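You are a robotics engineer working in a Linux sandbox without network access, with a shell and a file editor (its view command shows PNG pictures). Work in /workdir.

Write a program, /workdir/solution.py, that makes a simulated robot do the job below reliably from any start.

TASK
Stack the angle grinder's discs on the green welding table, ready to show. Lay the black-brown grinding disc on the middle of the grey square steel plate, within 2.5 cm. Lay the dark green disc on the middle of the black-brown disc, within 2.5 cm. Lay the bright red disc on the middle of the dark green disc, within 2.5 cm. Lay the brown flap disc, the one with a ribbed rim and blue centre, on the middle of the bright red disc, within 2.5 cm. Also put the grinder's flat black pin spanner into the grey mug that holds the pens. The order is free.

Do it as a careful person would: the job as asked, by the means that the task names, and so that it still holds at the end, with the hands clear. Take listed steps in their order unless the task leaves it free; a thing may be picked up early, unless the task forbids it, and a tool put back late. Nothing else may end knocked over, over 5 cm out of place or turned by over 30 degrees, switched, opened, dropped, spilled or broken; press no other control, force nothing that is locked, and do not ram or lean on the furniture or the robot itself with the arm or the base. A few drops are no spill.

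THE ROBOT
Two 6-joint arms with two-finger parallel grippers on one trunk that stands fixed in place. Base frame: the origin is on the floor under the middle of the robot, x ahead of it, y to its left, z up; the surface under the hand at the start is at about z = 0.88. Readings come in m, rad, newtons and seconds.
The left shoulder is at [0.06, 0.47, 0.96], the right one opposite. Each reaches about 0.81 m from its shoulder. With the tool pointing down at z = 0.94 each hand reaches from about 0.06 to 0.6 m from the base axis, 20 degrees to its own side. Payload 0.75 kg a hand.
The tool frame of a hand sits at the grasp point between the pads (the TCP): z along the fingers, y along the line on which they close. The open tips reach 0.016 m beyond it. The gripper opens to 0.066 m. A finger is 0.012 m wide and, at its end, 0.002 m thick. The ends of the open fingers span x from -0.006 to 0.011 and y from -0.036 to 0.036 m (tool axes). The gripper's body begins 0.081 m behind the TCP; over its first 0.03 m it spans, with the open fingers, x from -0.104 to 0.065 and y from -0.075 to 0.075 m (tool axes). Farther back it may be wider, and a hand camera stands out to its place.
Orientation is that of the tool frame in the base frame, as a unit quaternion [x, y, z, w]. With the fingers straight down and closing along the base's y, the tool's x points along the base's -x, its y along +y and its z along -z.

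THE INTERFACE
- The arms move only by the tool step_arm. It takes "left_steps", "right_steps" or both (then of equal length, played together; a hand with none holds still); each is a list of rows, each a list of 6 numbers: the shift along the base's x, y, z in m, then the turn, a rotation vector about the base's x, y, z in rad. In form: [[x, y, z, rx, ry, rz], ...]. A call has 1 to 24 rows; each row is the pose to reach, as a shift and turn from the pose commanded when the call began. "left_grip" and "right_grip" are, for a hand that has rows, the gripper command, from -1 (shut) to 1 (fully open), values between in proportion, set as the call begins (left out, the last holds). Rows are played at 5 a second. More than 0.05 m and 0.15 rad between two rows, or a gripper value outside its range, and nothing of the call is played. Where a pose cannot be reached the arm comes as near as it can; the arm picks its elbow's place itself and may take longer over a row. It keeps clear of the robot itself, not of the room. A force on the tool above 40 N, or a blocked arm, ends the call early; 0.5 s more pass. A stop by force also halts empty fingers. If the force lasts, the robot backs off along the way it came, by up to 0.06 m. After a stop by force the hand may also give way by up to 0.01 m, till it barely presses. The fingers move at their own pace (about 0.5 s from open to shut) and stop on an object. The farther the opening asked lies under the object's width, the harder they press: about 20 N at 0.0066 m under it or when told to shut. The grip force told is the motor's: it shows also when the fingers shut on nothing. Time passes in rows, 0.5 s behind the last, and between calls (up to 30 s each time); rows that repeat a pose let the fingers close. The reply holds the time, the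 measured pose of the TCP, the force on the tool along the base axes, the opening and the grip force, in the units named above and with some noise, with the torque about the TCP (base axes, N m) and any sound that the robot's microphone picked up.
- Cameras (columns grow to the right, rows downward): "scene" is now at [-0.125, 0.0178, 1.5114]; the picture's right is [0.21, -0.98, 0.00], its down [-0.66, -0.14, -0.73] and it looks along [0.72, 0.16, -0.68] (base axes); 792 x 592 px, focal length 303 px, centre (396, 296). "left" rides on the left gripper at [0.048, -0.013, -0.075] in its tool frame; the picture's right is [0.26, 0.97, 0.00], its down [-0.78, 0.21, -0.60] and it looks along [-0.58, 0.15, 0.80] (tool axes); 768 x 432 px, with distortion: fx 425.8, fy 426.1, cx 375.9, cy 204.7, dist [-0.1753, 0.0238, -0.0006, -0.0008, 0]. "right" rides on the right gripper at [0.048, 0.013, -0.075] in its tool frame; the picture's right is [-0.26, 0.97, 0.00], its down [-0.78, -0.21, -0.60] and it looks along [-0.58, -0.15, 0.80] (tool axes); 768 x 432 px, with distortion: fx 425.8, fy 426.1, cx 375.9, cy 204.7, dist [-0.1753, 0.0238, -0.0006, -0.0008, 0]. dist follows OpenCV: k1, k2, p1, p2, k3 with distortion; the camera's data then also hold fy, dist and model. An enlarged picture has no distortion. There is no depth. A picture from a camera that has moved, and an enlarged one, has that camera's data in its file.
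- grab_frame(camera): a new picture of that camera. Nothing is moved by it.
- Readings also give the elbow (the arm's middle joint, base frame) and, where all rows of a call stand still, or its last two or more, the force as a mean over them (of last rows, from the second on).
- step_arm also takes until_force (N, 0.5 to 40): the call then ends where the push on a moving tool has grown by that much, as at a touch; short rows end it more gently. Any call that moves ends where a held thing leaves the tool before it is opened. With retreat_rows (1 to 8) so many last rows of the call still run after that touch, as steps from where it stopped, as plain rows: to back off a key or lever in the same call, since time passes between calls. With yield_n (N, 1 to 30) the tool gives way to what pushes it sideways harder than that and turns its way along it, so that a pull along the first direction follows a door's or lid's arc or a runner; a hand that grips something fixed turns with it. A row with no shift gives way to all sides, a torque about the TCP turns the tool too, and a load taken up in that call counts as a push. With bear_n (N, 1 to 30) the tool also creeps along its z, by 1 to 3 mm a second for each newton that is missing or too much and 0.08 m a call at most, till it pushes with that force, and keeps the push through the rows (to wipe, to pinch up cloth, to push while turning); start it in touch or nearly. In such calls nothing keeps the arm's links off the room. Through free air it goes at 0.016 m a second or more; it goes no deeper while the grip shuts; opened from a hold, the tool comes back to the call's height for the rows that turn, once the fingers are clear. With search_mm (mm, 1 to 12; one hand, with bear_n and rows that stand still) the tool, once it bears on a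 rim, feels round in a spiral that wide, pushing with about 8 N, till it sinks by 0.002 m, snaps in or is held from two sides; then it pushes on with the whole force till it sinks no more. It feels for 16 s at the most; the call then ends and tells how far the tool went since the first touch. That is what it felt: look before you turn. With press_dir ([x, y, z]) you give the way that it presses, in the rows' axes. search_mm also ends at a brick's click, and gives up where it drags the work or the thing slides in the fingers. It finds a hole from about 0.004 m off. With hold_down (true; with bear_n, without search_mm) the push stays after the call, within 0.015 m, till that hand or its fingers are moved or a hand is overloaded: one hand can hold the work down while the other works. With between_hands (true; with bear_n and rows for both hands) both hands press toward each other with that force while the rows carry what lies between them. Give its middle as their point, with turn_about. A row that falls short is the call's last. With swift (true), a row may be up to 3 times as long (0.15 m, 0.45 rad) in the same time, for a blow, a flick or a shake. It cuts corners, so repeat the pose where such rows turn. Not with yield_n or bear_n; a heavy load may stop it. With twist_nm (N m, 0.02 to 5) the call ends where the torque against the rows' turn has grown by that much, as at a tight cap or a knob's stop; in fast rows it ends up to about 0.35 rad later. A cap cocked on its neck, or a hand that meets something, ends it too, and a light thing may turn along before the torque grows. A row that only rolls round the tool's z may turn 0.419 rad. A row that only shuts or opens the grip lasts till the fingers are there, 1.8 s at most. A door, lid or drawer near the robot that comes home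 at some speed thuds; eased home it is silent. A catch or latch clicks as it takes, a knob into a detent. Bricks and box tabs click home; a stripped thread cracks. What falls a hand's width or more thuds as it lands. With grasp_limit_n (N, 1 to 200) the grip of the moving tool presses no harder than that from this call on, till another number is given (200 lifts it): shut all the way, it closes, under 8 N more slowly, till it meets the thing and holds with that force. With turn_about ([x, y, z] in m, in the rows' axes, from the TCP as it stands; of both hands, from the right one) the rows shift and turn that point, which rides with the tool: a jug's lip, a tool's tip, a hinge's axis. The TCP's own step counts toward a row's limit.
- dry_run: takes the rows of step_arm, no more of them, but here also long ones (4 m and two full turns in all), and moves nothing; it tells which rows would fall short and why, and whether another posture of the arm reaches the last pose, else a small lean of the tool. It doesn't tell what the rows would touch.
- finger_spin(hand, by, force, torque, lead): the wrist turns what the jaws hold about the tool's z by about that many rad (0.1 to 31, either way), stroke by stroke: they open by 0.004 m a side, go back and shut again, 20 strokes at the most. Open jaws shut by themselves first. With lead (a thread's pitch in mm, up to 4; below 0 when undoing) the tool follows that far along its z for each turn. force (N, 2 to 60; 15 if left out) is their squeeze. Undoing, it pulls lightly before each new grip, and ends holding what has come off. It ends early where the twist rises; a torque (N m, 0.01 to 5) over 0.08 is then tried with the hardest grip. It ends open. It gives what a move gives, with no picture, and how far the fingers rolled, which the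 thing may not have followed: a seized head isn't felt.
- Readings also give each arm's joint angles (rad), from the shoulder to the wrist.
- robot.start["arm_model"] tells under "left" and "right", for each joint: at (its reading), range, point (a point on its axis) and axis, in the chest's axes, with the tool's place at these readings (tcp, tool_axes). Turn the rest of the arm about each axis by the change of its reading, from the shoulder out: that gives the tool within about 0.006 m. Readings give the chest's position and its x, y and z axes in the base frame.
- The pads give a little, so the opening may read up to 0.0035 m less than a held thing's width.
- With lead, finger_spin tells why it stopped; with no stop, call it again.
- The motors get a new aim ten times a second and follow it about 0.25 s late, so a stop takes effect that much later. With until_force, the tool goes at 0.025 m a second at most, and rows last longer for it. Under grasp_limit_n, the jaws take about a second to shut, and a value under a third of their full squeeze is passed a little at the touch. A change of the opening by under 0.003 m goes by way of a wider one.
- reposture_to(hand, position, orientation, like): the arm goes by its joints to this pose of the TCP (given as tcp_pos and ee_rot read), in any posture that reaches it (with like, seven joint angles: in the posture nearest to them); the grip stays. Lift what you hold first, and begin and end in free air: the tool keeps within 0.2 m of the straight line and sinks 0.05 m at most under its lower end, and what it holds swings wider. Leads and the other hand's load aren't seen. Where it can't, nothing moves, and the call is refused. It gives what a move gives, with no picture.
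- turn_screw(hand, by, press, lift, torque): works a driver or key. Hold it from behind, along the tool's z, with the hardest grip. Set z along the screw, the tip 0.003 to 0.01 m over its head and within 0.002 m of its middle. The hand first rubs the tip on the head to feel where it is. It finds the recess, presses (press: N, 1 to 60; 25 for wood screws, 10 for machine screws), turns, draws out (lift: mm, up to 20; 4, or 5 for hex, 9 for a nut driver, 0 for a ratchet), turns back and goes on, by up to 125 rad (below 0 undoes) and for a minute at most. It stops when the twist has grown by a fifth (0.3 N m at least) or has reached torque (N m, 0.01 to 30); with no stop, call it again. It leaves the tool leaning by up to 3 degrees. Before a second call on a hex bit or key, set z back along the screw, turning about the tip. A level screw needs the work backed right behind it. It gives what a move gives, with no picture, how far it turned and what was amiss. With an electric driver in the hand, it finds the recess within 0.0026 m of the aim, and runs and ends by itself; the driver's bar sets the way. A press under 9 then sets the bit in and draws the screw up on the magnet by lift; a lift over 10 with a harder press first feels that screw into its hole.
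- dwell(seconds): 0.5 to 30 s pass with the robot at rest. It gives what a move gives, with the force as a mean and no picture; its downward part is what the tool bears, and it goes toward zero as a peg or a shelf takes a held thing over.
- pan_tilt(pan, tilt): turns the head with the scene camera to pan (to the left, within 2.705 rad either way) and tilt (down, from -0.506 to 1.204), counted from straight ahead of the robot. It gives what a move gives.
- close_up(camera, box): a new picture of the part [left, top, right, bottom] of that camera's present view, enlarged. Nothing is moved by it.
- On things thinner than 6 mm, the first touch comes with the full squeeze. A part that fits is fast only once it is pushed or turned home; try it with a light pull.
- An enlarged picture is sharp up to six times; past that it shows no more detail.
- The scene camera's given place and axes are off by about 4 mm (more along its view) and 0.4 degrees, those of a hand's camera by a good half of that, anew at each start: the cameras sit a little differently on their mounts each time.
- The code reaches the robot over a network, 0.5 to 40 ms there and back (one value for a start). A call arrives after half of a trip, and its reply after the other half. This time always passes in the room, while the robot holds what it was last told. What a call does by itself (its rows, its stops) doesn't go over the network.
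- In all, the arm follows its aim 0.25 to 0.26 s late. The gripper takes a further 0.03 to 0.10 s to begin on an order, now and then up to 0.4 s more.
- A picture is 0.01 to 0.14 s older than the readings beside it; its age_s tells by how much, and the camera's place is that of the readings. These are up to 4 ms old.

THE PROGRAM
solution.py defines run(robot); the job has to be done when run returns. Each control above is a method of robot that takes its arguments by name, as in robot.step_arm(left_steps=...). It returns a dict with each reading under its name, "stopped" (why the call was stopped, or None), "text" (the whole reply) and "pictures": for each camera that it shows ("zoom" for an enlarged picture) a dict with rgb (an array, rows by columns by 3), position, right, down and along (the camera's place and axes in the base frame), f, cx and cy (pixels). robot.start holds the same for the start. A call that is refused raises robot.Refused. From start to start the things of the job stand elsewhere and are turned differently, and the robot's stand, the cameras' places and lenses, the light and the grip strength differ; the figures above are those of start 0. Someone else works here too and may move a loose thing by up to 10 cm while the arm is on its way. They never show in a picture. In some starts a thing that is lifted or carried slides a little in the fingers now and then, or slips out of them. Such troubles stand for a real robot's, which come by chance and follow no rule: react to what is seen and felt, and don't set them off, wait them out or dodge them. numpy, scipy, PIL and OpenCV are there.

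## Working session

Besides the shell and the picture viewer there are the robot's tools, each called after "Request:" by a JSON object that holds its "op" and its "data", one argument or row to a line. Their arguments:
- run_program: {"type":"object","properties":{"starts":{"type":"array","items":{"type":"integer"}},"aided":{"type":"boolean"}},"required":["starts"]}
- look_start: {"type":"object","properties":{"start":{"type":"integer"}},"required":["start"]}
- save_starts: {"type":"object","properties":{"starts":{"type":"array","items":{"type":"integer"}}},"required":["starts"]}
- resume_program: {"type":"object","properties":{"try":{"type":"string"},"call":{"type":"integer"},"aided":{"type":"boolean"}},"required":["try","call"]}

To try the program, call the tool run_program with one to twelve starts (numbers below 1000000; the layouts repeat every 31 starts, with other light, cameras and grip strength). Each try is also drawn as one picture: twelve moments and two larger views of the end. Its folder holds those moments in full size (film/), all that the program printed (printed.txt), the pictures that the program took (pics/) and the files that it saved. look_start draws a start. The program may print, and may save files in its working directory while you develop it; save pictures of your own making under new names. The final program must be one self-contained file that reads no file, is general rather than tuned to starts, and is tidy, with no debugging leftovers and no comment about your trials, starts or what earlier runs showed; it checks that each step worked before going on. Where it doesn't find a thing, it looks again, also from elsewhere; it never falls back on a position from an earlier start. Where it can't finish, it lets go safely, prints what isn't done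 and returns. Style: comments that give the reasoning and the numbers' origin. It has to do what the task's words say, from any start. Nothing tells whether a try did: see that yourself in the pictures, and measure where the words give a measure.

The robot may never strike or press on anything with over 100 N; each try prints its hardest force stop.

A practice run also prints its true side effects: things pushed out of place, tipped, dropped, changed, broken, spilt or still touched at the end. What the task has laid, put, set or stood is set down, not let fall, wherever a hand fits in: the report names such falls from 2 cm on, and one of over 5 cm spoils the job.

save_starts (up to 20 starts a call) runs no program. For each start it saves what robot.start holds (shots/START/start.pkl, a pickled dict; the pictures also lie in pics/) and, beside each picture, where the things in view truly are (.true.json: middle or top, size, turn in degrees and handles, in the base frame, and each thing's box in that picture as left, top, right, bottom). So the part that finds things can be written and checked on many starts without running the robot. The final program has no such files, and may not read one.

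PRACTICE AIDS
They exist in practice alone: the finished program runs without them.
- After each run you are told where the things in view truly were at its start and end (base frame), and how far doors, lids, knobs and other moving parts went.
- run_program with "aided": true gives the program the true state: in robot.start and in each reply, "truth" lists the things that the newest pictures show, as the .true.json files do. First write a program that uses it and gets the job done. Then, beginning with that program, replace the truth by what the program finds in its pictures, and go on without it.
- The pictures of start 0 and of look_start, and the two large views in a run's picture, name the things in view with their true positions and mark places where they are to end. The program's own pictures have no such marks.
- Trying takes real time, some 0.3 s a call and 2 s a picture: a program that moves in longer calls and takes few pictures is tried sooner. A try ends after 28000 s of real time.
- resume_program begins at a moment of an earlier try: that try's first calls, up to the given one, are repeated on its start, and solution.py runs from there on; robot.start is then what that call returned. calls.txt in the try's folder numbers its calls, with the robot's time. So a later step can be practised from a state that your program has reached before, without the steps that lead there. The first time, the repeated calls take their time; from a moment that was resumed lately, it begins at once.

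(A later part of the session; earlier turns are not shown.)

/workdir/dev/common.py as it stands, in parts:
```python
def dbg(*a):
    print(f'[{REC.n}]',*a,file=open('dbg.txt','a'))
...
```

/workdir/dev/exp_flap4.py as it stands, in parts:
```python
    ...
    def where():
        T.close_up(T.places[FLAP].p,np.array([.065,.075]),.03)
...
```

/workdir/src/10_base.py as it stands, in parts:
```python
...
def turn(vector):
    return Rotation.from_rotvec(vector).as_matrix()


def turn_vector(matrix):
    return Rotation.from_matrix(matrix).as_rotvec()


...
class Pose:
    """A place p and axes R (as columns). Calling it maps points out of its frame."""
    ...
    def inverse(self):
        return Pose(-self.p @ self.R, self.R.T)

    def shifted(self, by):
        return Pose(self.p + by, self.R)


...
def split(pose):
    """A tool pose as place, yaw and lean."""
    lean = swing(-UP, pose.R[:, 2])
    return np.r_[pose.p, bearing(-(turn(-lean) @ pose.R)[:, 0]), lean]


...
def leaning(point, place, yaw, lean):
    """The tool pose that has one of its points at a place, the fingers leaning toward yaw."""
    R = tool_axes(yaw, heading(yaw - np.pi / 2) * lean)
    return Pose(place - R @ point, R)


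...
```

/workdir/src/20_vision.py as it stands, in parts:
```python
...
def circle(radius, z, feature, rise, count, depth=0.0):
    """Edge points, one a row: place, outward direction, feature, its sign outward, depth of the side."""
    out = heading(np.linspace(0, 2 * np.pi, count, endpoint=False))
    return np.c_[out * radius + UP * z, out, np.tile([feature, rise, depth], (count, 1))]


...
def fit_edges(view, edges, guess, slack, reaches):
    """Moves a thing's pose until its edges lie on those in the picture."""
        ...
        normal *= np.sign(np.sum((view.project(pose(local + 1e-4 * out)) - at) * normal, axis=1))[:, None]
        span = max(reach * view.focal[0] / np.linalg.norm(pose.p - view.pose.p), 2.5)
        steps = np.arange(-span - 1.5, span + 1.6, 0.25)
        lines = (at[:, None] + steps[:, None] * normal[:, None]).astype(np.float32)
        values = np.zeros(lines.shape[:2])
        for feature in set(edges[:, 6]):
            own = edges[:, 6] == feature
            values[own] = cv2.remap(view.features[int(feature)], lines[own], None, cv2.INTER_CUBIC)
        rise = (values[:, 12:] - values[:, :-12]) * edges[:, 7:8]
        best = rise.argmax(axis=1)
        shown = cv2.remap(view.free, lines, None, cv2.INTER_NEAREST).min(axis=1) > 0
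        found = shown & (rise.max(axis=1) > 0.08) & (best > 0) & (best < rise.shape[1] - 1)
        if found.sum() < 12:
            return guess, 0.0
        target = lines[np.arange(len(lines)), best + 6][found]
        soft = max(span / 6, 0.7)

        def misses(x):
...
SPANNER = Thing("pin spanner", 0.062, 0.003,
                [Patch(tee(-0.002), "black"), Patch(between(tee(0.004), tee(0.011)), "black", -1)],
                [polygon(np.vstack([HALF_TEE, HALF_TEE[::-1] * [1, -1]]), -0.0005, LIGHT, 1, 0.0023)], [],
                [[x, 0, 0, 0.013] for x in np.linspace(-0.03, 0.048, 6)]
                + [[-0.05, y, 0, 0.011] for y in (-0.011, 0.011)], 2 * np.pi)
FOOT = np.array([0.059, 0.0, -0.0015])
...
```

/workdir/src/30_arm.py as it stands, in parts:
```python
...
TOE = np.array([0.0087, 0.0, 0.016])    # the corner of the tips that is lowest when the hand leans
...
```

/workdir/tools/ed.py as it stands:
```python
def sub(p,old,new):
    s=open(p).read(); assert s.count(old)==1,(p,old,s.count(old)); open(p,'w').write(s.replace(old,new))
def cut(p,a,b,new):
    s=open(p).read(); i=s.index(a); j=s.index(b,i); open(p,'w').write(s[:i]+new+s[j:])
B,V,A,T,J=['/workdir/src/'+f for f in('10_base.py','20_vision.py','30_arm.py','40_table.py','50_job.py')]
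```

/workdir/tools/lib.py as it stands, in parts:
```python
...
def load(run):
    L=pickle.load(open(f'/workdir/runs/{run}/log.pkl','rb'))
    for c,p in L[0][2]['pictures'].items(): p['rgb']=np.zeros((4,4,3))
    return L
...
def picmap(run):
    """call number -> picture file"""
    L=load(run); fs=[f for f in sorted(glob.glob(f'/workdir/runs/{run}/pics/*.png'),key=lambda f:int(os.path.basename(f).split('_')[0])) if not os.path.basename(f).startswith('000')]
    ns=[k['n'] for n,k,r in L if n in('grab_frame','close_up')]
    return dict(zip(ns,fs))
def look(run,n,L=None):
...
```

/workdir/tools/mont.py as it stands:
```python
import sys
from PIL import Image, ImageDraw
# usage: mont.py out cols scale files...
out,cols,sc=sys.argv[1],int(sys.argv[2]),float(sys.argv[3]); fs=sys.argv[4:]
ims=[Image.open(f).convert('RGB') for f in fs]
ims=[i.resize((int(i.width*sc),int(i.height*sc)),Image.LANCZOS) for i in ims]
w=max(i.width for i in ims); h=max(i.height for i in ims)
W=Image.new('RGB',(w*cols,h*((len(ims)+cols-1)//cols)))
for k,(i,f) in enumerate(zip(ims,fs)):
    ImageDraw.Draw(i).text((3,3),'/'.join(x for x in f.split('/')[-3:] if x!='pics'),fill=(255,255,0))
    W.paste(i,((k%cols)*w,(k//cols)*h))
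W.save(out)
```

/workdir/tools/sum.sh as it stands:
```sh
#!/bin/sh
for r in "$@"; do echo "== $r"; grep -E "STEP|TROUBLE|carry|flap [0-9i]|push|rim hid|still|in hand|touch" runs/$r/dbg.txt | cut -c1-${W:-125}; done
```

```bash
cd /workdir; for s in 16 31; do echo == $s; sed -n '/STEP pin/,$p' runs/027_start$s/dbg.txt | grep -v -E "lower|under|mount|search" | cut -c1-170 | head -50; done; echo == 43; head -30 runs/027_start43/dbg.txt | cut -c1-200; grep -c . runs/027_start43/dbg.txt; grep -E "TROUBLE" runs/027_start*/dbg.txt | cut -c1-140
```

```text
== 16
[175] STEP pin spanner 1
[177]   see right pen mug (0.37, 0.86) [0.5 0.2 0.2] [ 0. -0.]
[177]   rim hidden 0.0
[177]   slot 28.215338292924745 (0.011172663097969939, 0.33537092009608344, array([-0.0217, -0.0076, -0.    ])) 93
[180]   see right pin spanner (0.95, 0.96) [ 0.3 -0.9  0.2] [0.1 0.7]
[183]   see right pin spanner (0.45, 0.94) [-0.4  1.  -0.6] [ 0.  -0.3]
[189]   touch pin spanner lean 0.79 -0.0
[190]   hold pin spanner 0.0389 [-0.4 -3.6 -1.1]
[193]   hold pin spanner 0.0389 [  1.2   1.7 -10.4]
[194]   in hand [0.91, 0.91, 0.91, 0.91, 0.71, 0.35] [3.1 0.2 7.2] [-0.2  3.  -0.1]
[197]   hold pin spanner 0.0389 [-20.8 -11.1 -14.6]
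[198]   still 0.56
[198]   rim 0.78 [ 0.3  0.4 -1.6]
[201]   hold pin spanner 0.0389 [ -1.1  -2.2 -10.2]
[202]   still 0.2
[202] TROUBLE the spanner has slid between the fingers
[204] TROUBLE a move was stopped: stopped in row 13 (right hand): the held thing left the tool; the commanded pose is now the measured one
[208] survey 0.268 {'flap ': 0.92, 'pin s': 0.95, 'pen m': 0.47}
[209]   places stee*(480,9,6) blac*(480,10,11) dark*(480,10,16) red *(481,9,22) flap(481,12,33) pin (579,-259,3) pen (605,-176,97)
[209] STEP pin spanner 2
[211]   see right pen mug (0.34, 0.88) [ 0.6 -0.5  0.2] [-0. -0.]
[211]   rim hidden 0.0
[211]   slot 28.155608514100717 (0.011172663097969939, 0.3343284387941161, array([-0.0217, -0.0075, -0.    ])) 89
[212] TROUBLE no hand can take the pin spanner there
[214] survey 0.268 {'flap ': 0.91, 'pin s': 0.95, 'pen m': 0.47}
[215]   places stee*(480,9,6) blac*(480,10,11) dark*(480,10,16) red *(481,9,22) flap(481,12,33) pin (579,-259,3) pen (605,-176,97)
[215] STEP pin spanner 3
[217]   see right pen mug (0.3, 0.86) [ 0.6 -0.8  0.2] [ 0. -0.]
[217]   rim hidden 0.0
[217]   slot 28.127282794862367 (0.011172663097969939, 0.33383406173041147, array([-0.0217, -0.0075, -0.    ])) 94
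[218] TROUBLE no hand can take the pin spanner there
[220] survey 0.268 {'flap ': 0.9, 'pin s': 0.95, 'pen m': 0.47}
[221]   places stee*(480,9,6) blac*(480,10,11) dark*(480,10,16) red *(481,9,22) flap(481,12,33) pin (579,-259,3) pen (605,-176,97)
[221] STEP pin spanner 4
[223]   see right pen mug (0.29, 0.87) [ 0.5 -0.6  0.2] [ 0. -0.]
[223]   rim hidden 0.0
[223]   slot 28.150627181678505 (0.011172663097969939, 0.3342414981422122, array([-0.0217, -0.0075, -0.    ])) 95
[224] TROUBLE no hand can take the pin spanner there
[226] survey 0.268 {'flap ': 0.91, 'pin s': 0.95, 'pen m': 0.47}
[227]   places stee*(480,9,6) blac*(480,10,11) dark*(480,10,16) red *(481,9,22) flap(481,12,33) pin (579,-259,3) pen (605,-176,97)
[227] STEP pin spanner 5
[229]   see right pen mug (0.26, 0.84) [ 0.5 -0.5 -0. ] [ 0. -0.]
[229]   rim hidden 0.0
[229]   slot 28.15921734896982 (0.011172663097969939, 0.33439142484474277, array([-0.0217, -0.0075, -0.    ])) 92
[230] TROUBLE no hand can take the pin spanner there
[232] survey 0.268 {'flap ': 0.9, 'pin s': 0.95, 'pen m': 0.47}
[233]   places stee*(480,9,6) blac*(480,10,11) dark*(480,10,16) red *(481,9,22) flap(481,12,33) pin (579,-259,3) pen (605,-176,97)
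[233] STEP pin spanner 6
[235]   see right pen mug (0.25, 0.84) [ 0.7 -0.7  0.2] [ 0. -0.]
[235]   rim hidden 0.0
== 31
[168] STEP pin spanner 1
[170]   see right pen mug (0.36, 0.86) [-1.1  0.8  0.9] [-0. -0.]
[170]   rim hidden 0.0
[170]   slot 25.817220501311127 (0.010345363775864315, 0.29351586878177055, array([-0.0217, -0.0076, -0.    ])) 93
[173]   see right pin spanner (0.92, 0.96) [ 0.1 -1.1 -0.1] [0.2 0.1]
[176]   see right pin spanner (0.52, 0.95) [ 1.3  0.3 -0.1] [-0.2 -0.4]
[185]   touch pin spanner lean 0.79 -0.3
[186]   hold pin spanner 0.039 [-0.7 -5.   0.4]
[189]   hold pin spanner 0.039 [  1.1   1.  -10.7]
[190]   in hand [0.94, 0.93, 0.94, 0.94, 0.95, 0.67] [35.9  0.9 41. ] [-0.2 23.6  0.6]
[195]   hold pin spanner 0.039 [-8.4 -5.2 -5.2]
[196]   still 0.87
[196]   rim 0.68 [ 1.9 -0.4  5.5]
[199]   hold pin spanner 0.039 [11.3  6.  10.3]
[200]   still 0.52
[200]   rim 0.52 [-2.5  0.1 -2.7]
[203]   in 0.012 [-0.5 -0.2  0.1] [23.8 14.5 11.8]
[204]   in 0.045 [-0.5  0.3  0.6] [20.9 11.4  7.5]
[205]   in 0.07 [-0.8 -0.8  0.4] [19.2 10.4  5.7]
[206]   in 0.087 [-1.1 -0.9  0.5] [2.8 2.4 6.2]
[212]   see right pen mug (0.33, 0.84) [-1.1  1.   1.4] [0. 0.]
[212]   rim hidden 0.0
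[216] survey 0.224 {'flap ': 0.88, 'pin s': 0.87, 'pen m': 0.56}
[217]   places stee*(442,-5,6) blac*(441,-6,11) dark*(441,-9,16) red *(438,-5,22) flap(438,-5,33) pin (535,-205,3) pen (563,-227,97)
[217] STEP pin spanner 2
[220]   see right pen mug (0.31, 0.84) [-1.3  1.   1.4] [0. 0.]
[220]   rim hidden 0.0
[220]   slot 25.85396170889004 (0.010365574462141128, 0.2941571238251812, array([-0.0217, -0.0076, -0.    ])) 90
[221] TROUBLE no hand can take the pin spanner there
[223] survey 0.224 {'flap ': 0.88, 'pin s': 0.86, 'pen m': 0.55}
[224]   places stee*(442,-5,6) blac*(441,-6,11) dark*(441,-9,16) red *(438,-5,22) flap(438,-5,33) pin (535,-205,3) pen (563,-227,97)
[224] STEP pin spanner 3
[227]   see right pen mug (0.3, 0.86) [-1.2  1.   1.3] [ 0. -0.]
[227]   rim hidden 0.0
[227]   slot 25.84739769489282 (0.010361963282800013, 0.2940425601687828, array([-0.0217, -0.0076, -0.    ])) 93
[228] TROUBLE no hand can take the pin spanner there
[230] survey 0.224 {'flap ': 0.88, 'pin s': 0.89, 'pen m': 0.56}
[231]   places stee*(442,-5,6) blac*(441,-6,11) dark*(441,-9,16) red *(438,-5,22) flap(438,-5,33) pin (535,-205,3) pen (563,-227,97)
[231] STEP pin spanner 4
[234]   see right pen mug (0.3, 0.82) [-1.2  0.8  1.2] [ 0. -0.]
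[234]   rim hidden 0.0
[234]   slot 25.8348702816669 (0.010355071871828709, 0.29382391556123255, array([-0.0217, -0.0076, -0.    ])) 92
[235] TROUBLE no hand can take the pin spanner there
[237] survey 0.224 {'flap ': 0.87, 'pin s': 0.86, 'pen m': 0.55}
[238]   places stee*(442,-5,6) blac*(441,-6,11) dark*(441,-9,16) red *(438,-5,22) flap(438,-5,33) pin (535,-204,3) pen (563,-227,97)
[238] STEP pin spanner 5
[241]   see right pen mug (0.28, 0.84) [-1.3  1.1  1.4] [ 0. -0.]
[241]   rim hidden 0.0
[241]   slot 25.85884464392249 (0.01036826092071004, 0.2942423471186585, array([-0.0217, -0.0076, -0.    ])) 92
[242] TROUBLE no hand can take the pin spanner there
== 43
[6] survey 0.272 {'steel': 1.0, 'dark ': 0.8, 'red d': 0.75, 'pin s': 0.99, 'pen m': 0.46, 'black': 0.78, 'flap ': 0.99}
[6]   places stee(475,75,6) blac(343,314,5) dark(349,24,5) red (430,-333,6) flap(339,172,11) pin (427,-79,3) pen (610,-175,97)
[8]    mount left [-5.7  1.   5.9] 55
[8]   see left black-brown disc (0.09, 0.21)
[8] TROUBLE the black-brown disc is not where it was
[11] survey 0.272 {'steel': 1.0, 'dark ': 0.8, 'red d': 0.75, 'pin s': 0.96, 'pen m': 0.45, 'black': 0.78, 'flap ': 0.99}
[11]   places stee(475,75,6) blac(343,314,5) dark(349,24,5) red (430,-333,6) flap(339,172,11) pin (427,-79,3) pen (610,-175,97)
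[13]    mount left [-5.7  1.   5.9] 54
[13]   see left black-brown disc (0.1, 0.23)
[13] TROUBLE the black-brown disc is not where it was
[16] survey 0.272 {'steel': 1.0, 'dark ': 0.8, 'red d': 0.75, 'pin s': 0.96, 'pen m': 0.46, 'black': 0.78, 'flap ': 0.99}
[16]   places stee(475,75,6) blac(343,314,5) dark(349,24,5) red (430,-333,6) flap(339,172,11) pin (427,-79,3) pen (610,-175,97)
[18]    mount left [-5.6  0.8  5.6] 55
[18]   see left black-brown disc (0.1, 0.24)
[18] TROUBLE the black-brown disc is not where it was
[21] survey 0.272 {'steel': 1.0, 'dark ': 0.8, 'red d': 0.75, 'pin s': 0.96, 'pen m': 0.46, 'black': 0.78, 'flap ': 0.99}
[21]   places stee(475,75,6) blac(343,314,5) dark(349,23,5) red (430,-334,6) flap(339,172,11) pin (427,-79,3) pen (610,-175,97)
[23]    mount right [-0.6 -0.5  1.3] 71
[23]   see right red disc (0.84, 1.0) [5. 6. 3.] [-0.3 -2.4]
[25]    mount right [-0.8 -0.5  1.6] 71
[25]   see right dark green disc (0.83, 0.99) [-0.5 -0.1  1.7] [ 1.7 -1.3]
[27]    mount right [-0.8 -0.5  1.6] 69
[27]   see right steel plate (0.8, 0.94) [ 1.1  0.7 -0.4] [-0.9 -0.2]
[30] survey 0.272 {'steel': 1.0, 'dark ': 0.8, 'red d': 0.75, 'pin s': 0.98, 'pen m': 0.46, 'black': 0.78, 'flap ': 0.99}
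[30]   places stee(475,75,6) blac(343,314,5) dark(349,24,5) red (430,-333,6) flap(339,172,11) pin (427,-79,3) pen (610,-175,97)
[30] STEP black-brown disc 1
[30]  carry black-brown disc left cost 1.1 [0.4754 0.0751 0.891 ] leans 0.28 0.28 reach 0.525
[32]    mount left [-5.5  0.8  5.7] 67
[32]   see left black-brown disc (0.08, 0.12)
[32] TROUBLE the black-brown disc is not where it was
111
runs/027_start11/dbg.txt:[214] TROUBLE the spanner has slid between the fingers
runs/027_start15/dbg.txt:[186] TROUBLE the spanner has slid between the fingers
runs/027_start16/dbg.txt:[202] TROUBLE the spanner has slid between the fingers
runs/027_start16/dbg.txt:[204] TROUBLE a move was stopped: stopped in row 13 (right hand): the held thing left the tool; the commanded pose 
runs/027_start16/dbg.txt:[212] TROUBLE no hand can take the pin spanner there
runs/027_start16/dbg.txt:[218] TROUBLE no hand can take the pin spanner there
runs/027_start16/dbg.txt:[224] TROUBLE no hand can take the pin spanner there
runs/027_start16/dbg.txt:[230] TROUBLE no hand can take the pin spanner there
runs/027_start16/dbg.txt:[236] TROUBLE no hand can take the pin spanner there
runs/027_start16/dbg.txt:[242] TROUBLE no hand can take the pin spanner there
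runs/027_start16/dbg.txt:[248] TROUBLE no hand can take the pin spanner there
runs/027_start16/dbg.txt:[254] TROUBLE no hand can take the pin spanner there
runs/027_start31/dbg.txt:[221] TROUBLE no hand can take the pin spanner there
runs/027_start31/dbg.txt:[228] TROUBLE no hand can take the pin spanner there
runs/027_start31/dbg.txt:[235] TROUBLE no hand can take the pin spanner there
runs/027_start31/dbg.txt:[242] TROUBLE no hand can take the pin spanner there
runs/027_start31/dbg.txt:[250] TROUBLE no hand can take the pin spanner there
runs/027_start31/dbg.txt:[257] TROUBLE no hand can take the pin spanner there
runs/027_start31/dbg.txt:[264] TROUBLE no hand can take the pin spanner there
runs/027_start31/dbg.txt:[270] TROUBLE no hand can take the pin spanner there
runs/027_start43/dbg.txt:[8] TROUBLE the black-brown disc is not where it was
runs/027_start43/dbg.txt:[13] TROUBLE the black-brown disc is not where it was
runs/027_start43/dbg.txt:[18] TROUBLE the black-brown disc is not where it was
runs/027_start43/dbg.txt:[32] TROUBLE the black-brown disc is not where it was
runs/027_start43/dbg.txt:[37] TROUBLE the black-brown disc is not where it was
runs/027_start43/dbg.txt:[42] TROUBLE the black-brown disc is not where it was
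runs/027_start43/dbg.txt:[47] TROUBLE the black-brown disc is not where it was
runs/027_start43/dbg.txt:[52] TROUBLE the black-brown disc is not where it was
runs/027_start43/dbg.txt:[57] TROUBLE the black-brown disc is not where it was
runs/027_start43/dbg.txt:[62] TROUBLE the black-brown disc is not where it was
runs/027_start43/dbg.txt:[67] TROUBLE the black-brown disc is not where it was
runs/027_start43/dbg.txt:[72] TROUBLE the black-brown disc is not where it was
runs/027_start45/dbg.txt:[39] TROUBLE a move was stopped: stopped in row 4 (left hand): the held thing left the tool; the commanded pose is 
runs/027_start45/dbg.txt:[66] TROUBLE a move was stopped: stopped in row 2 (right hand): the held thing left the tool; the commanded pose is
runs/027_start45/dbg.txt:[89] TROUBLE a move was stopped: stopped in row 5 (right hand): the held thing left the tool; the commanded pose is
```

```bash
cd /workdir && cat tools/show.py; python3 tools/show.py /tmp/a.png 3 0.7 027_start43:8 027_start16:194,198,202 027_start31:190,196,200 027_start11:214 027_start15:186; for s in 11 15; do sed -n '/STEP pin/,$p' runs/027_start$s/dbg.txt | grep -E "in hand|still|TROUBLE|rim |STEP"; done; W=150 tools/sum.sh 027_start45 | head -30
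```

```text
# usage: show.py out cols scale run:n,n,n run:n
import subprocess
exec(open('/workdir/tools/lib.py').read())
fs=[]
for a in sys.argv[4:]:
    run,ns=a.split(':'); m=picmap(run); fs+=[m[int(n)] for n in ns.split(',')]
subprocess.run(['python3','/workdir/tools/mont.py',*sys.argv[1:4],*fs])
[185] STEP pin spanner 1
[188]   rim hidden 0.0
[205]   in hand [0.93, 0.93, 0.93, 0.93, 0.41, 0.36] [ 2.2 -0.5  0.7] [-0.4  0.4  0.7]
[210]   still 0.45
[210]   rim 0.92 [ 0.  -0.7 -0.9]
[214]   still 0.29
[214] TROUBLE the spanner has slid between the fingers
[229] STEP pin spanner 2
[232]   rim hidden 0.0
[248]   in hand [0.91, 0.95, 0.95, 0.95, 0.86, 0.28] [ 0.3 -0.5  4.2] [-0.2  1.1  0.6]
[253]   still 0.52
[253]   rim 0.92 [ 0.2 -1.  -0.8]
[257]   still 0.36
[257]   rim 0.84 [-0.4  0.4  0.5]
[267]   rim hidden 0.029845130209103034
[159] STEP pin spanner 1
[162]   rim hidden 0.0
[178]   in hand [0.92, 0.92, 0.92, 0.92, 0.45, 0.44] [ 0.8 -2.4  0.6] [0.6 0.1 1.2]
[182]   still 0.81
[182]   rim 0.86 [-0.7  1.3 -1.9]
[186]   still 0.26
[186] TROUBLE the spanner has slid between the fingers
[201] STEP pin spanner 2
[203]   rim hidden 0.0
[220]   in hand [0.92, 0.92, 0.92, 0.92, 0.53, 0.46] [ 0.8 -0.9  0.9] [-0.1  0.1  0.6]
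[225]   still 0.82
[225]   rim 0.91 [-0.7  1.2 -2.4]
[229]   still 0.5
[229]   rim 0.75 [ 0.1 -0.3 -1.2]
[242]   rim hidden 0.03183480555637657
== 027_start45
[22] STEP black-brown disc 1
[22]  carry black-brown disc left cost 4.5 [ 0.4856 -0.0001  0.891 ] leans 0.28 0.48 reach 0.546
[32]   touch black-brown disc lean 0.28 -0.4
[39] TROUBLE a move was stopped: stopped in row 4 (left hand): the held thing left the tool; the commanded pose is now the measured one
[46] STEP black-brown disc 2
[46]  carry black-brown disc right cost 8.1 [0.4859 0.0007 0.891 ] leans 0.28 0.48 reach 0.546
[55]   touch black-brown disc lean 0.28 -0.3
[66] TROUBLE a move was stopped: stopped in row 2 (right hand): the held thing left the tool; the commanded pose is now the measured one
[73] STEP dark green disc 1
[73]  carry dark green disc right cost 4.5 [0.4806 0.0024 0.896 ] leans 0.28 0.48 reach 0.545
[86]   touch dark green disc lean 0.28 0.2
[89] TROUBLE a move was stopped: stopped in row 5 (right hand): the held thing left the tool; the commanded pose is now the measured one
[97] STEP dark green disc 2
[97]  carry dark green disc right cost 4.6 [0.4807 0.0024 0.896 ] leans 0.28 0.48 reach 0.546
[109]   touch dark green disc lean 0.28 -0.0
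[127] STEP red disc 1
[127]  carry red disc right cost 4.7 [0.482  0.0024 0.902 ] leans 0.28 0.48 reach 0.547
[139]   touch red disc lean 0.28 -0.7
[157] STEP flap disc 1
[157]  push left cost 0.9 0.066 [0.32  0.1   0.891] [ 0.4661  0.1842  0.8971  0.5228  0.0749 -0.13    0.    ]
[174] STEP flap disc 2
[174]  flap 0.5 [ 0.3174  0.097   0.891  -1.4835  0.54    0.54  ] 2.7 [ 0.4839  0.0032  0.913  -1.5708  0.6     0.6   ]
[182]   touch flap left lean 0.54 0.3
[189]   touch flap right lean 0.54 -0.2
[234] STEP pin spanner 1
[237]   rim hidden 0.0
[249]   touch pin spanner lean 0.79 -0.4
[253]   in hand [0.95, 0.95, 0.95, 0.95, 0.88, 0.38] [-2.6 -1.5  2.5] [-0.  -0.3  1.1]
[257]   still 0.67
```

View /tmp/a.png

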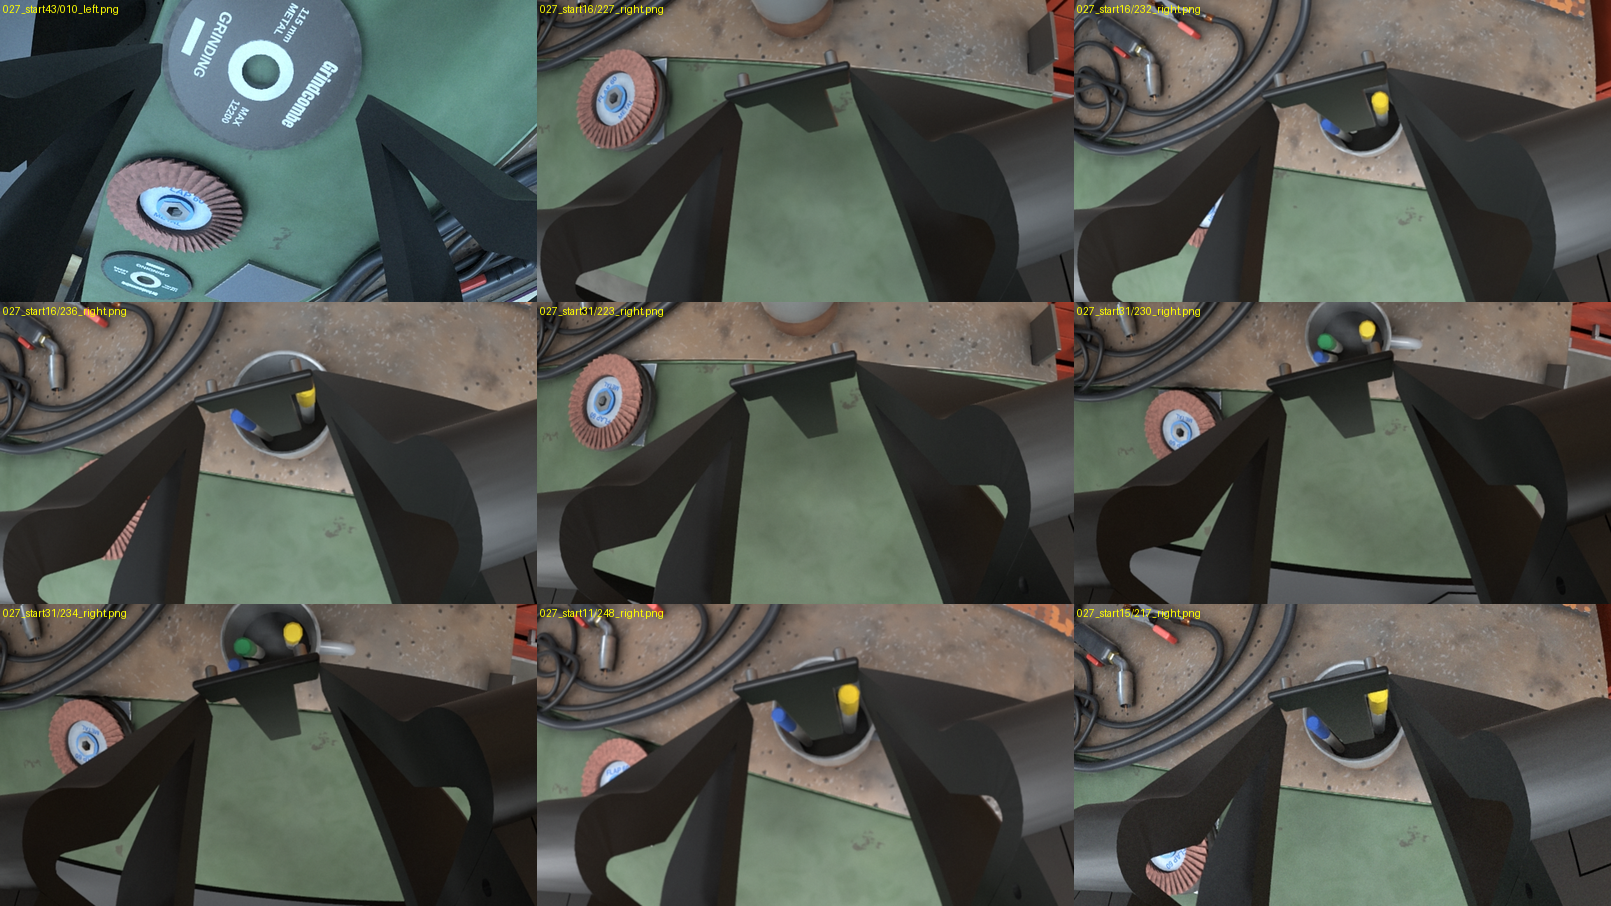

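```bash
cd /workdir && cat > /tmp/t.py <<'EOF'
exec(open('/workdir/tools/lib.py').read())
ims=[]
for run,ns in (('027_start16',(194,198,202)),('027_start11',(205,210,214)),('027_start15',(178,182,186))):
    m=picmap(run); ims.append(np.hstack([cv2.resize((255*(cv2.imread(m[n])[55:225,250:480]/255)**.6).astype(np.uint8),None,fx=2.3,fy=2.3,interpolation=cv2.INTER_CUBIC) for n in ns]))
cv2.imwrite('/tmp/a.png',np.vstack(ims))
L=load('027_start16')
for n,k,r in L:
    if 188<k.get('n',0)<207 and n=='step_arm': print(k['n'],len(k['right_steps']),r['time_s'],r['right_tcp_pos'],r['right_width'],r['right_gripper_force'],r['stopped'], [l for l in r['text'].split('\n') if 'sound' in l or 'heard' in l])
EOF
python3 /tmp/t.py; python3 tools/show.py /tmp/b.png 2 1 027_start16:207,211 027_start31:215,220
```

```text
189 2 289.3 [0.3773, -0.0903, 0.8933] 0.0558 0.8 None []
190 3 290.6 [0.3773, -0.0894, 0.8949] 0.0389 33.1 None []
191 6 292.3 [0.3765, -0.0898, 0.9394] 0.0389 32.8 None []
192 24 297.9 [0.4329, -0.2034, 1.0529] 0.0389 33.3 None []
193 8 300.0 [0.4495, -0.2369, 1.088] 0.0389 32.9 None []
196 5 301.8 [0.5132, -0.2131, 1.1523] 0.0389 32.9 None []
197 7 303.7 [0.5773, -0.1919, 1.1535] 0.0389 33.0 None []
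199 5 305.3 [0.5787, -0.1927, 1.1058] 0.0389 33.1 None []
200 2 306.2 [0.5784, -0.1921, 1.1069] 0.0389 32.9 None []
201 2 307.1 [0.5778, -0.1924, 1.1076] 0.0389 33.3 None []
203 3 308.3 [0.578, -0.1925, 1.1082] 0.0389 32.9 None []
204 24 311.3 [0.4802, -0.2253, 1.1296] 0.0 25.0 stopped in row 13 (right hand): the held thing left the tool; the commanded pose is now the measured one ['heard: thud']
205 24 316.6 [0.3351, -0.4537, 1.1379] 0.066 0.0 None []
206 8 318.8 [0.2923, -0.5219, 1.135] 0.066 0.1 None []
```

View /tmp/a.png

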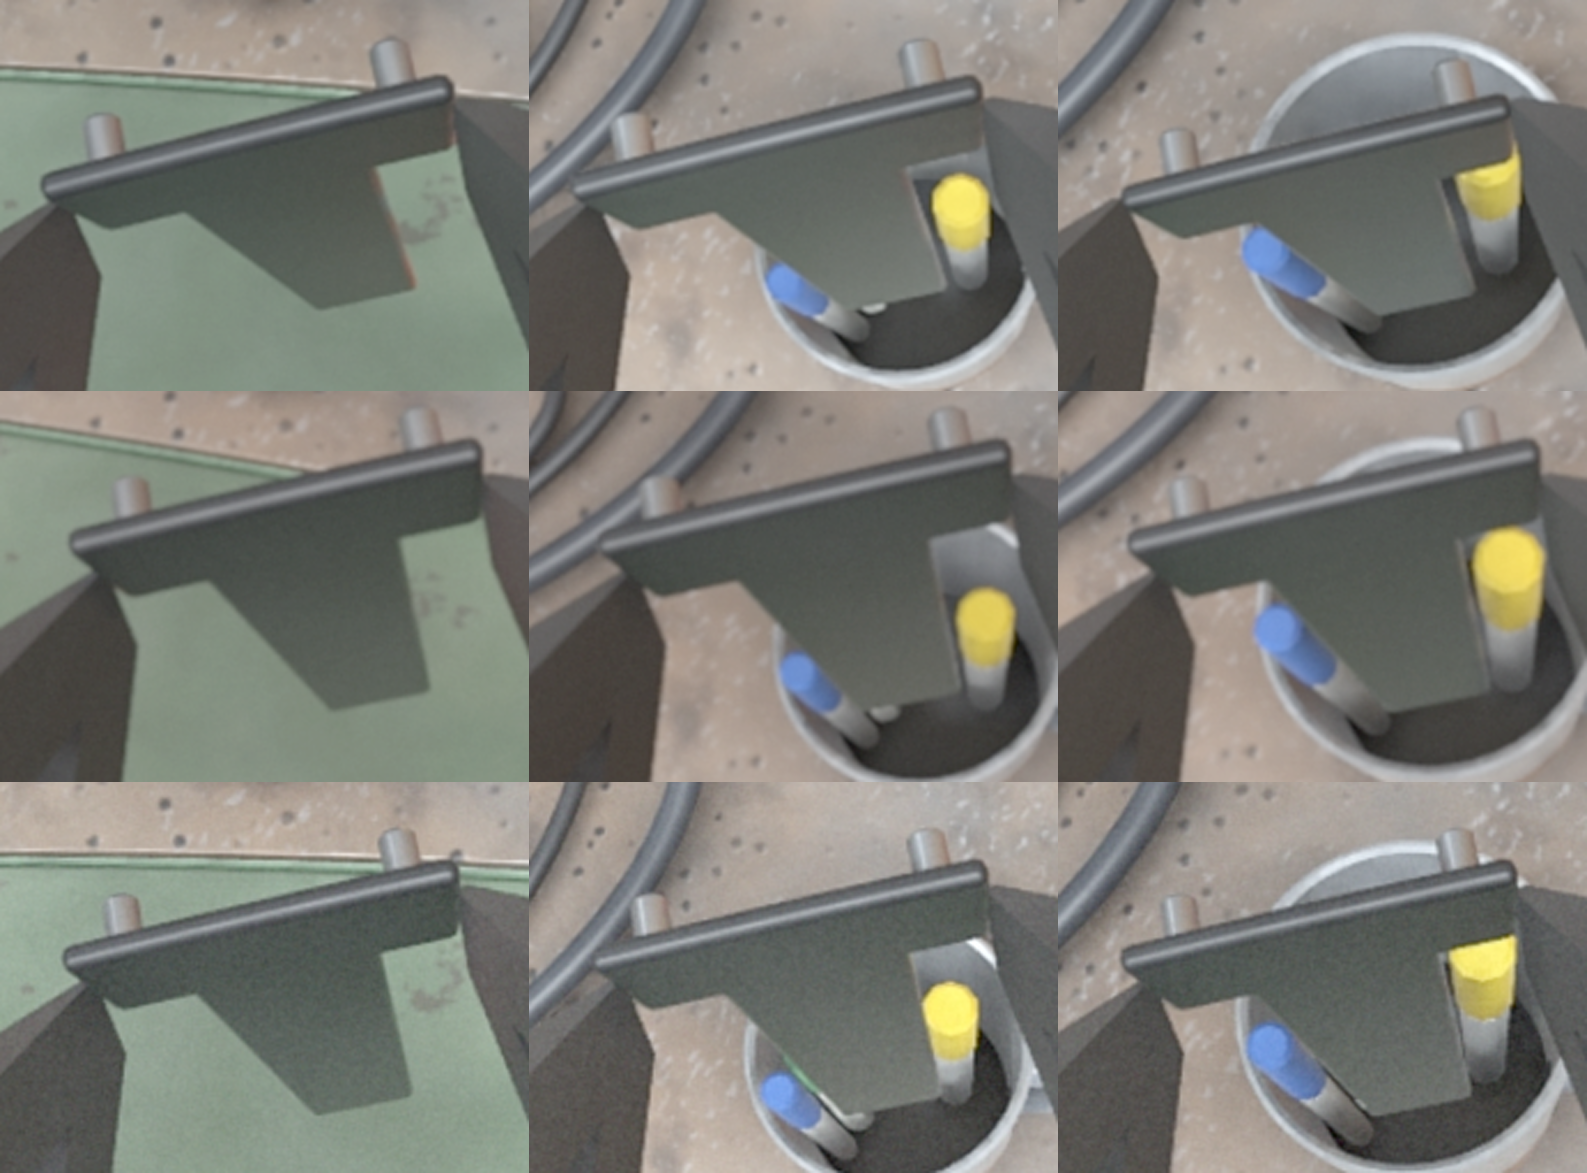

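View /tmp/b.png

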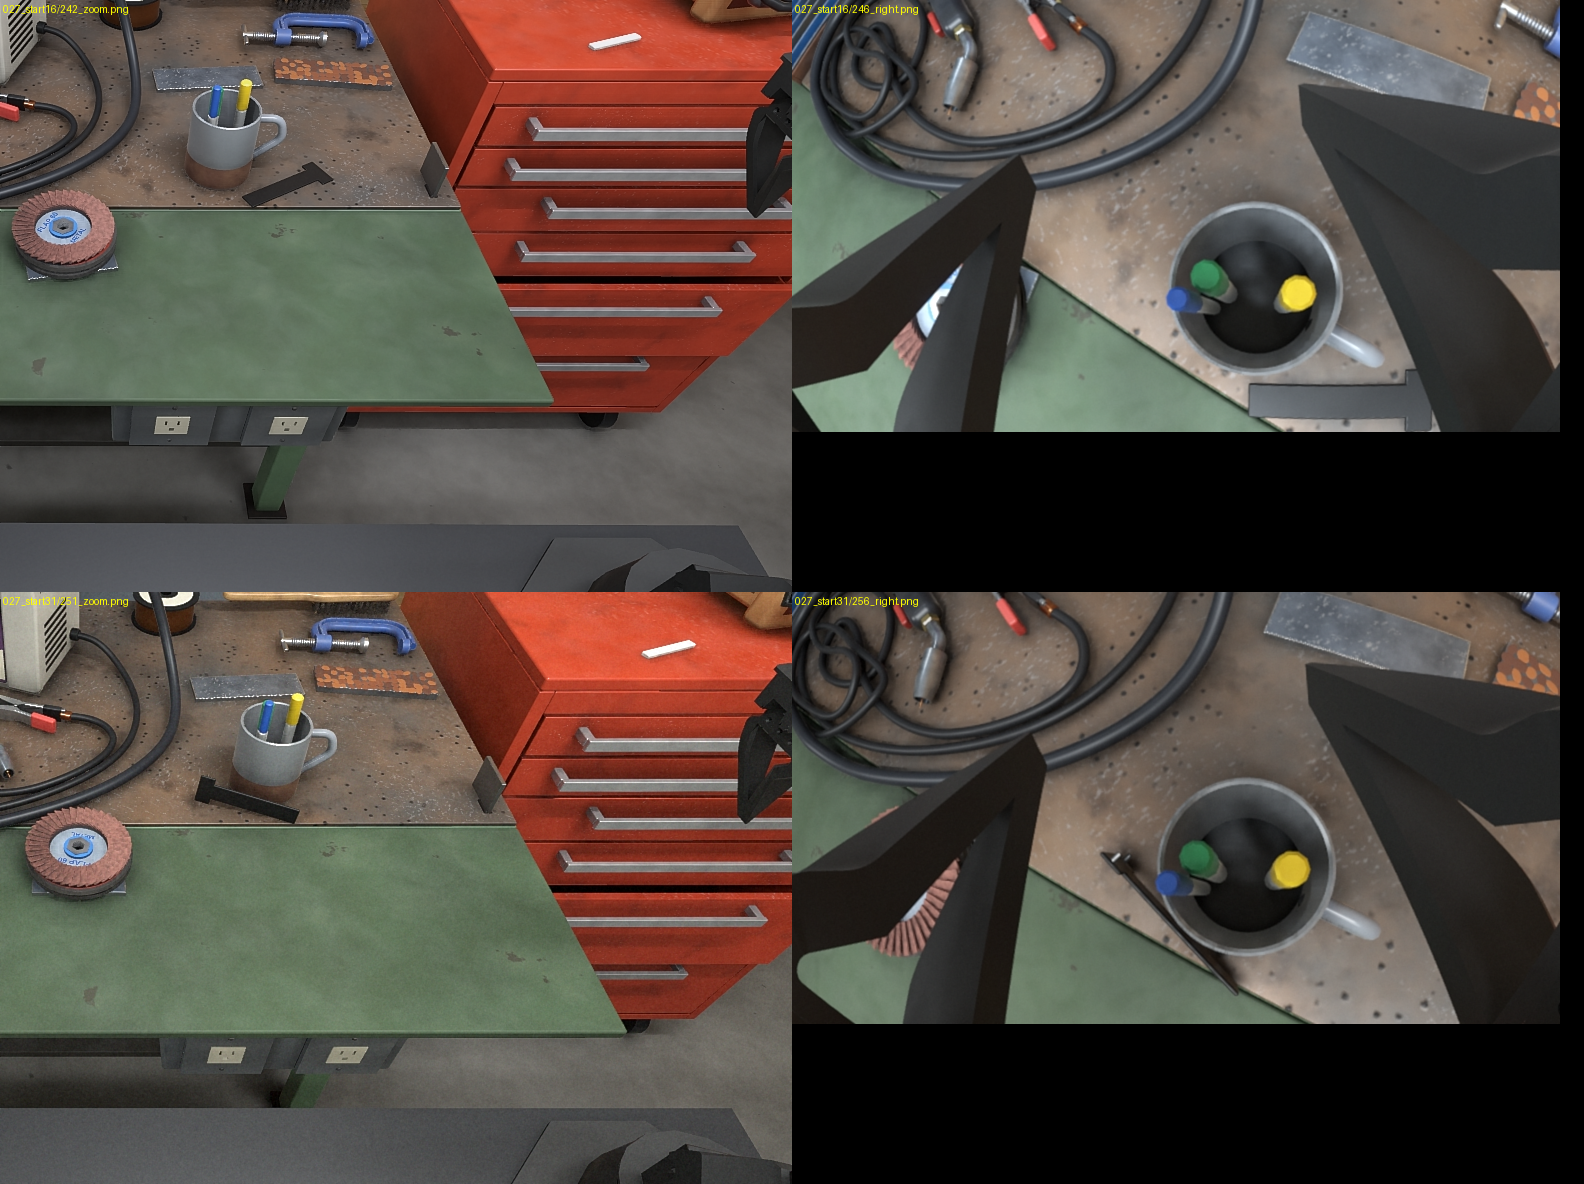

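```bash
cd /workdir && cat > /tmp/e.py <<'EOF'
exec(open('/workdir/tools/ed.py').read())
sub(V,'''        rise = (values[:, 12:] - values[:, :-12]) * edges[:, 7:8]
''','''        rise = values[:, 12:] - values[:, :-12]
        rise = np.where(edges[:, 7:8], rise * edges[:, 7:8], abs(rise))
''')
sub(V,'''feature, its sign outward, depth of the side."""''','''feature, its sign outward (0: any), the side's depth."""''')
EOF
python3 /tmp/e.py; cat > /tmp/t.py <<'EOF'
exec(open('/workdir/tools/lib.py').read())
import re,time
pinch = leaning(TOE, np.array([-0.052, 0, -SPANNER.height]), 0, np.pi / 4); h0=pinch.inverse()
E=SPANNER.core[0].copy(); E[E[:,0]>-0.044,7]=0
for d in sorted(glob.glob('/workdir/runs/02[057]_*')):
    run=os.path.basename(d); L=load(run)
    for l in open(d+'/dbg.txt'):
        if 'in hand' in l or 'still' in l:
            n=int(re.match(r'\[(\d+)',l).group(1)); v=look(run,n,L); v.pose=v.mount
            if 'in hand' in l:
                fits=[fit_edges(v,SPANNER.core[0],Pose(TOE,turn([0,s,0]))*h0.shifted(-TOE),[.01,.004,.01,.04,.15,.04],[.007,.004,.002,.001]) for s in (0,.12,-.12,.25,.4,.6)]
                held,sh=max(fits,key=lambda f:f[1]-.3*np.linalg.norm(turn_vector(f[0].R@h0.R.T)))
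                print('\n',run[1:].replace('start',''),'%.2f'%sh,(held.inverse()(TOE)*1e3)[[0,2]].round(1),((h0.inverse()(held(FOOT))-FOOT)*1e3).round(0),end=' ')
            else:
                fits=[fit_edges(v,E,held.shifted(s*held.R[:,0]),[.002,.0005,.002,.005,.02,.005],[.0015,.001]) for s in (0,.003,.006,.009)]
                p,sh=max(fits,key=lambda f:f[1])
                print('|',*['%d'%(f[1]*100) for f in fits],((held.inverse()(p(FOOT))-FOOT)*1e3).round(1),end=' ')
EOF
python3 /tmp/t.py
```

```text
 20_1 0.95 [-52.5  -2.3] [ 1. -2. -2.] | 90 87 87 77 [0.1 0.1 0. ] | 73 81 81 69 [ 4.6 -0.  -0.5] 
 20_12 0.92 [-53.1  -2.2] [ 1. -1. -2.] | 59 70 70 85 [ 6.4  1.3 -0.2] | 51 67 68 67 [3.  0.6 0.2] 
 20_9 0.94 [-57.3  -1.9] [ 5. -2. -9.] | 69 68 84 69 [1.  1.9 0. ] | 80 81 67 52 [ 0.9  1.9 -0.1] 
 25_12 0.92 [-55.5  -2.3] [ 3.  0. -2.] | 68 83 84 73 [ 4.3  0.5 -0.5] | 73 76 80 81 [ 4.4  0.3 -0.2] 
 25_14 0.94 [-55.9  -2.2] [ 4. -3. -2.] | 78 77 55 52 [-0.4  0.8  0.4] | 67 65 55 54 [-1.9  0.2  0.6] 
 25_2 0.92 [-51.4  -1.8] [-1. -2. -1.] | 75 56 56 50 [-5.5  1.4  1.5] | 77 73 75 60 [-1.3  0.4  0.5] 
 25_3 0.97 [-56.5  -2.8] [ 4. -4. -3.] | 68 69 56 56 [0.5 0.1 0.1] | 72 59 62 60 [-0.8 -0.4  0.2] 
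 25_6 0.95 [-54.7  -2.8] [ 3. -2. -1.] | 73 72 51 50 [-0.7  0.6  0.5] | 56 43 43 51 [-0.9 -0.3  0.3] 
 27_10 0.94 [-51.   -2.3] [-1. -1. -1.] | 84 90 90 77 [ 4.5 -0.1 -0.5] | 82 85 85 72 [ 4.7 -0.  -0.6] 
 27_11 0.93 [-51.   -1.8] [-1. -1. -2.] | 60 55 65 33 [ 3.1  0.1 -0.2] | 55 38 39 27 [-6.4  1.5  1.5] 
 27_11 0.95 [-54.7  -2. ] [ 3. -1. -3.] | 57 67 54 41 [0.6 0.1 0.2] | 53 46 39 35 [-3.1  0.4  0.8] 
 27_13 0.94 [-55.7  -2.7] [4. 1. 0.] | 63 60 43 60 [ 0.6  0.2 -0.1] | 59 51 49 41 [-2.1  0.2  0.4] 
 27_15 0.92 [-51.9  -2.2] [-0. -2. -1.] | 72 64 71 78 [ 6.1  0.1 -0.7] | 77 75 75 60 [-3.3  0.2  0.7] 
 27_15 0.92 [-52.  -2.] [ 0. -1. -1.] | 75 67 79 76 [ 5.   0.  -0.6] | 77 63 70 67 [-3.2  0.3  1. ] 
 27_16 0.91 [-55.1  -1.6] [ 3.  0. -7.] | 57 49 64 57 [4.8 0.5 0.4] | 62 76 77 71 [3.4 0.1 0.8] 
 27_17 0.92 [-51.9  -2.4] [-0. -1. -2.] | 76 79 79 88 [ 4.8 -0.1 -0.5] | 70 63 75 79 [ 5.6 -0.  -0.5] 
 27_19 0.95 [-56.2  -2.5] [ 4. -3. -2.] | 71 71 59 57 [-1.1  0.3  0.3] | 60 59 44 44 [-0.9  0.3  0.2] 
 27_31 0.94 [-51.4  -2.2] [-1. -3. -1.] | 92 86 95 81 [ 4.5 -0.1 -0.7] | 88 86 94 81 [ 4.4 -0.1 -0.7] 
 27_43 0.92 [-51.9  -2. ] [-0.  0. -2.] | 52 53 59 49 [ 4.8  0.3 -0.6] | 76 85 85 68 [2.1 0.1 0.5] 
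 27_45 0.95 [-55.6  -2.5] [ 4. -1.  0.] | 61 47 50 46 [ 1.  -0.3 -0.1] | 73 76 57 52 [-1.7  0.5  0.5] 
 27_5 0.94 [-51.5  -2.3] [-1. -3. -0.] | 77 75 75 67 [0.5 0.3 0. ] | 88 85 84 69 [0.2 0.3 0.1] 
 27_7 0.97 [-56.7  -2.6] [ 5. -2. -1.] | 78 76 64 53 [0.2 0.8 1.3] | 63 49 46 41 [-1.1  0.7  0.3] 
```

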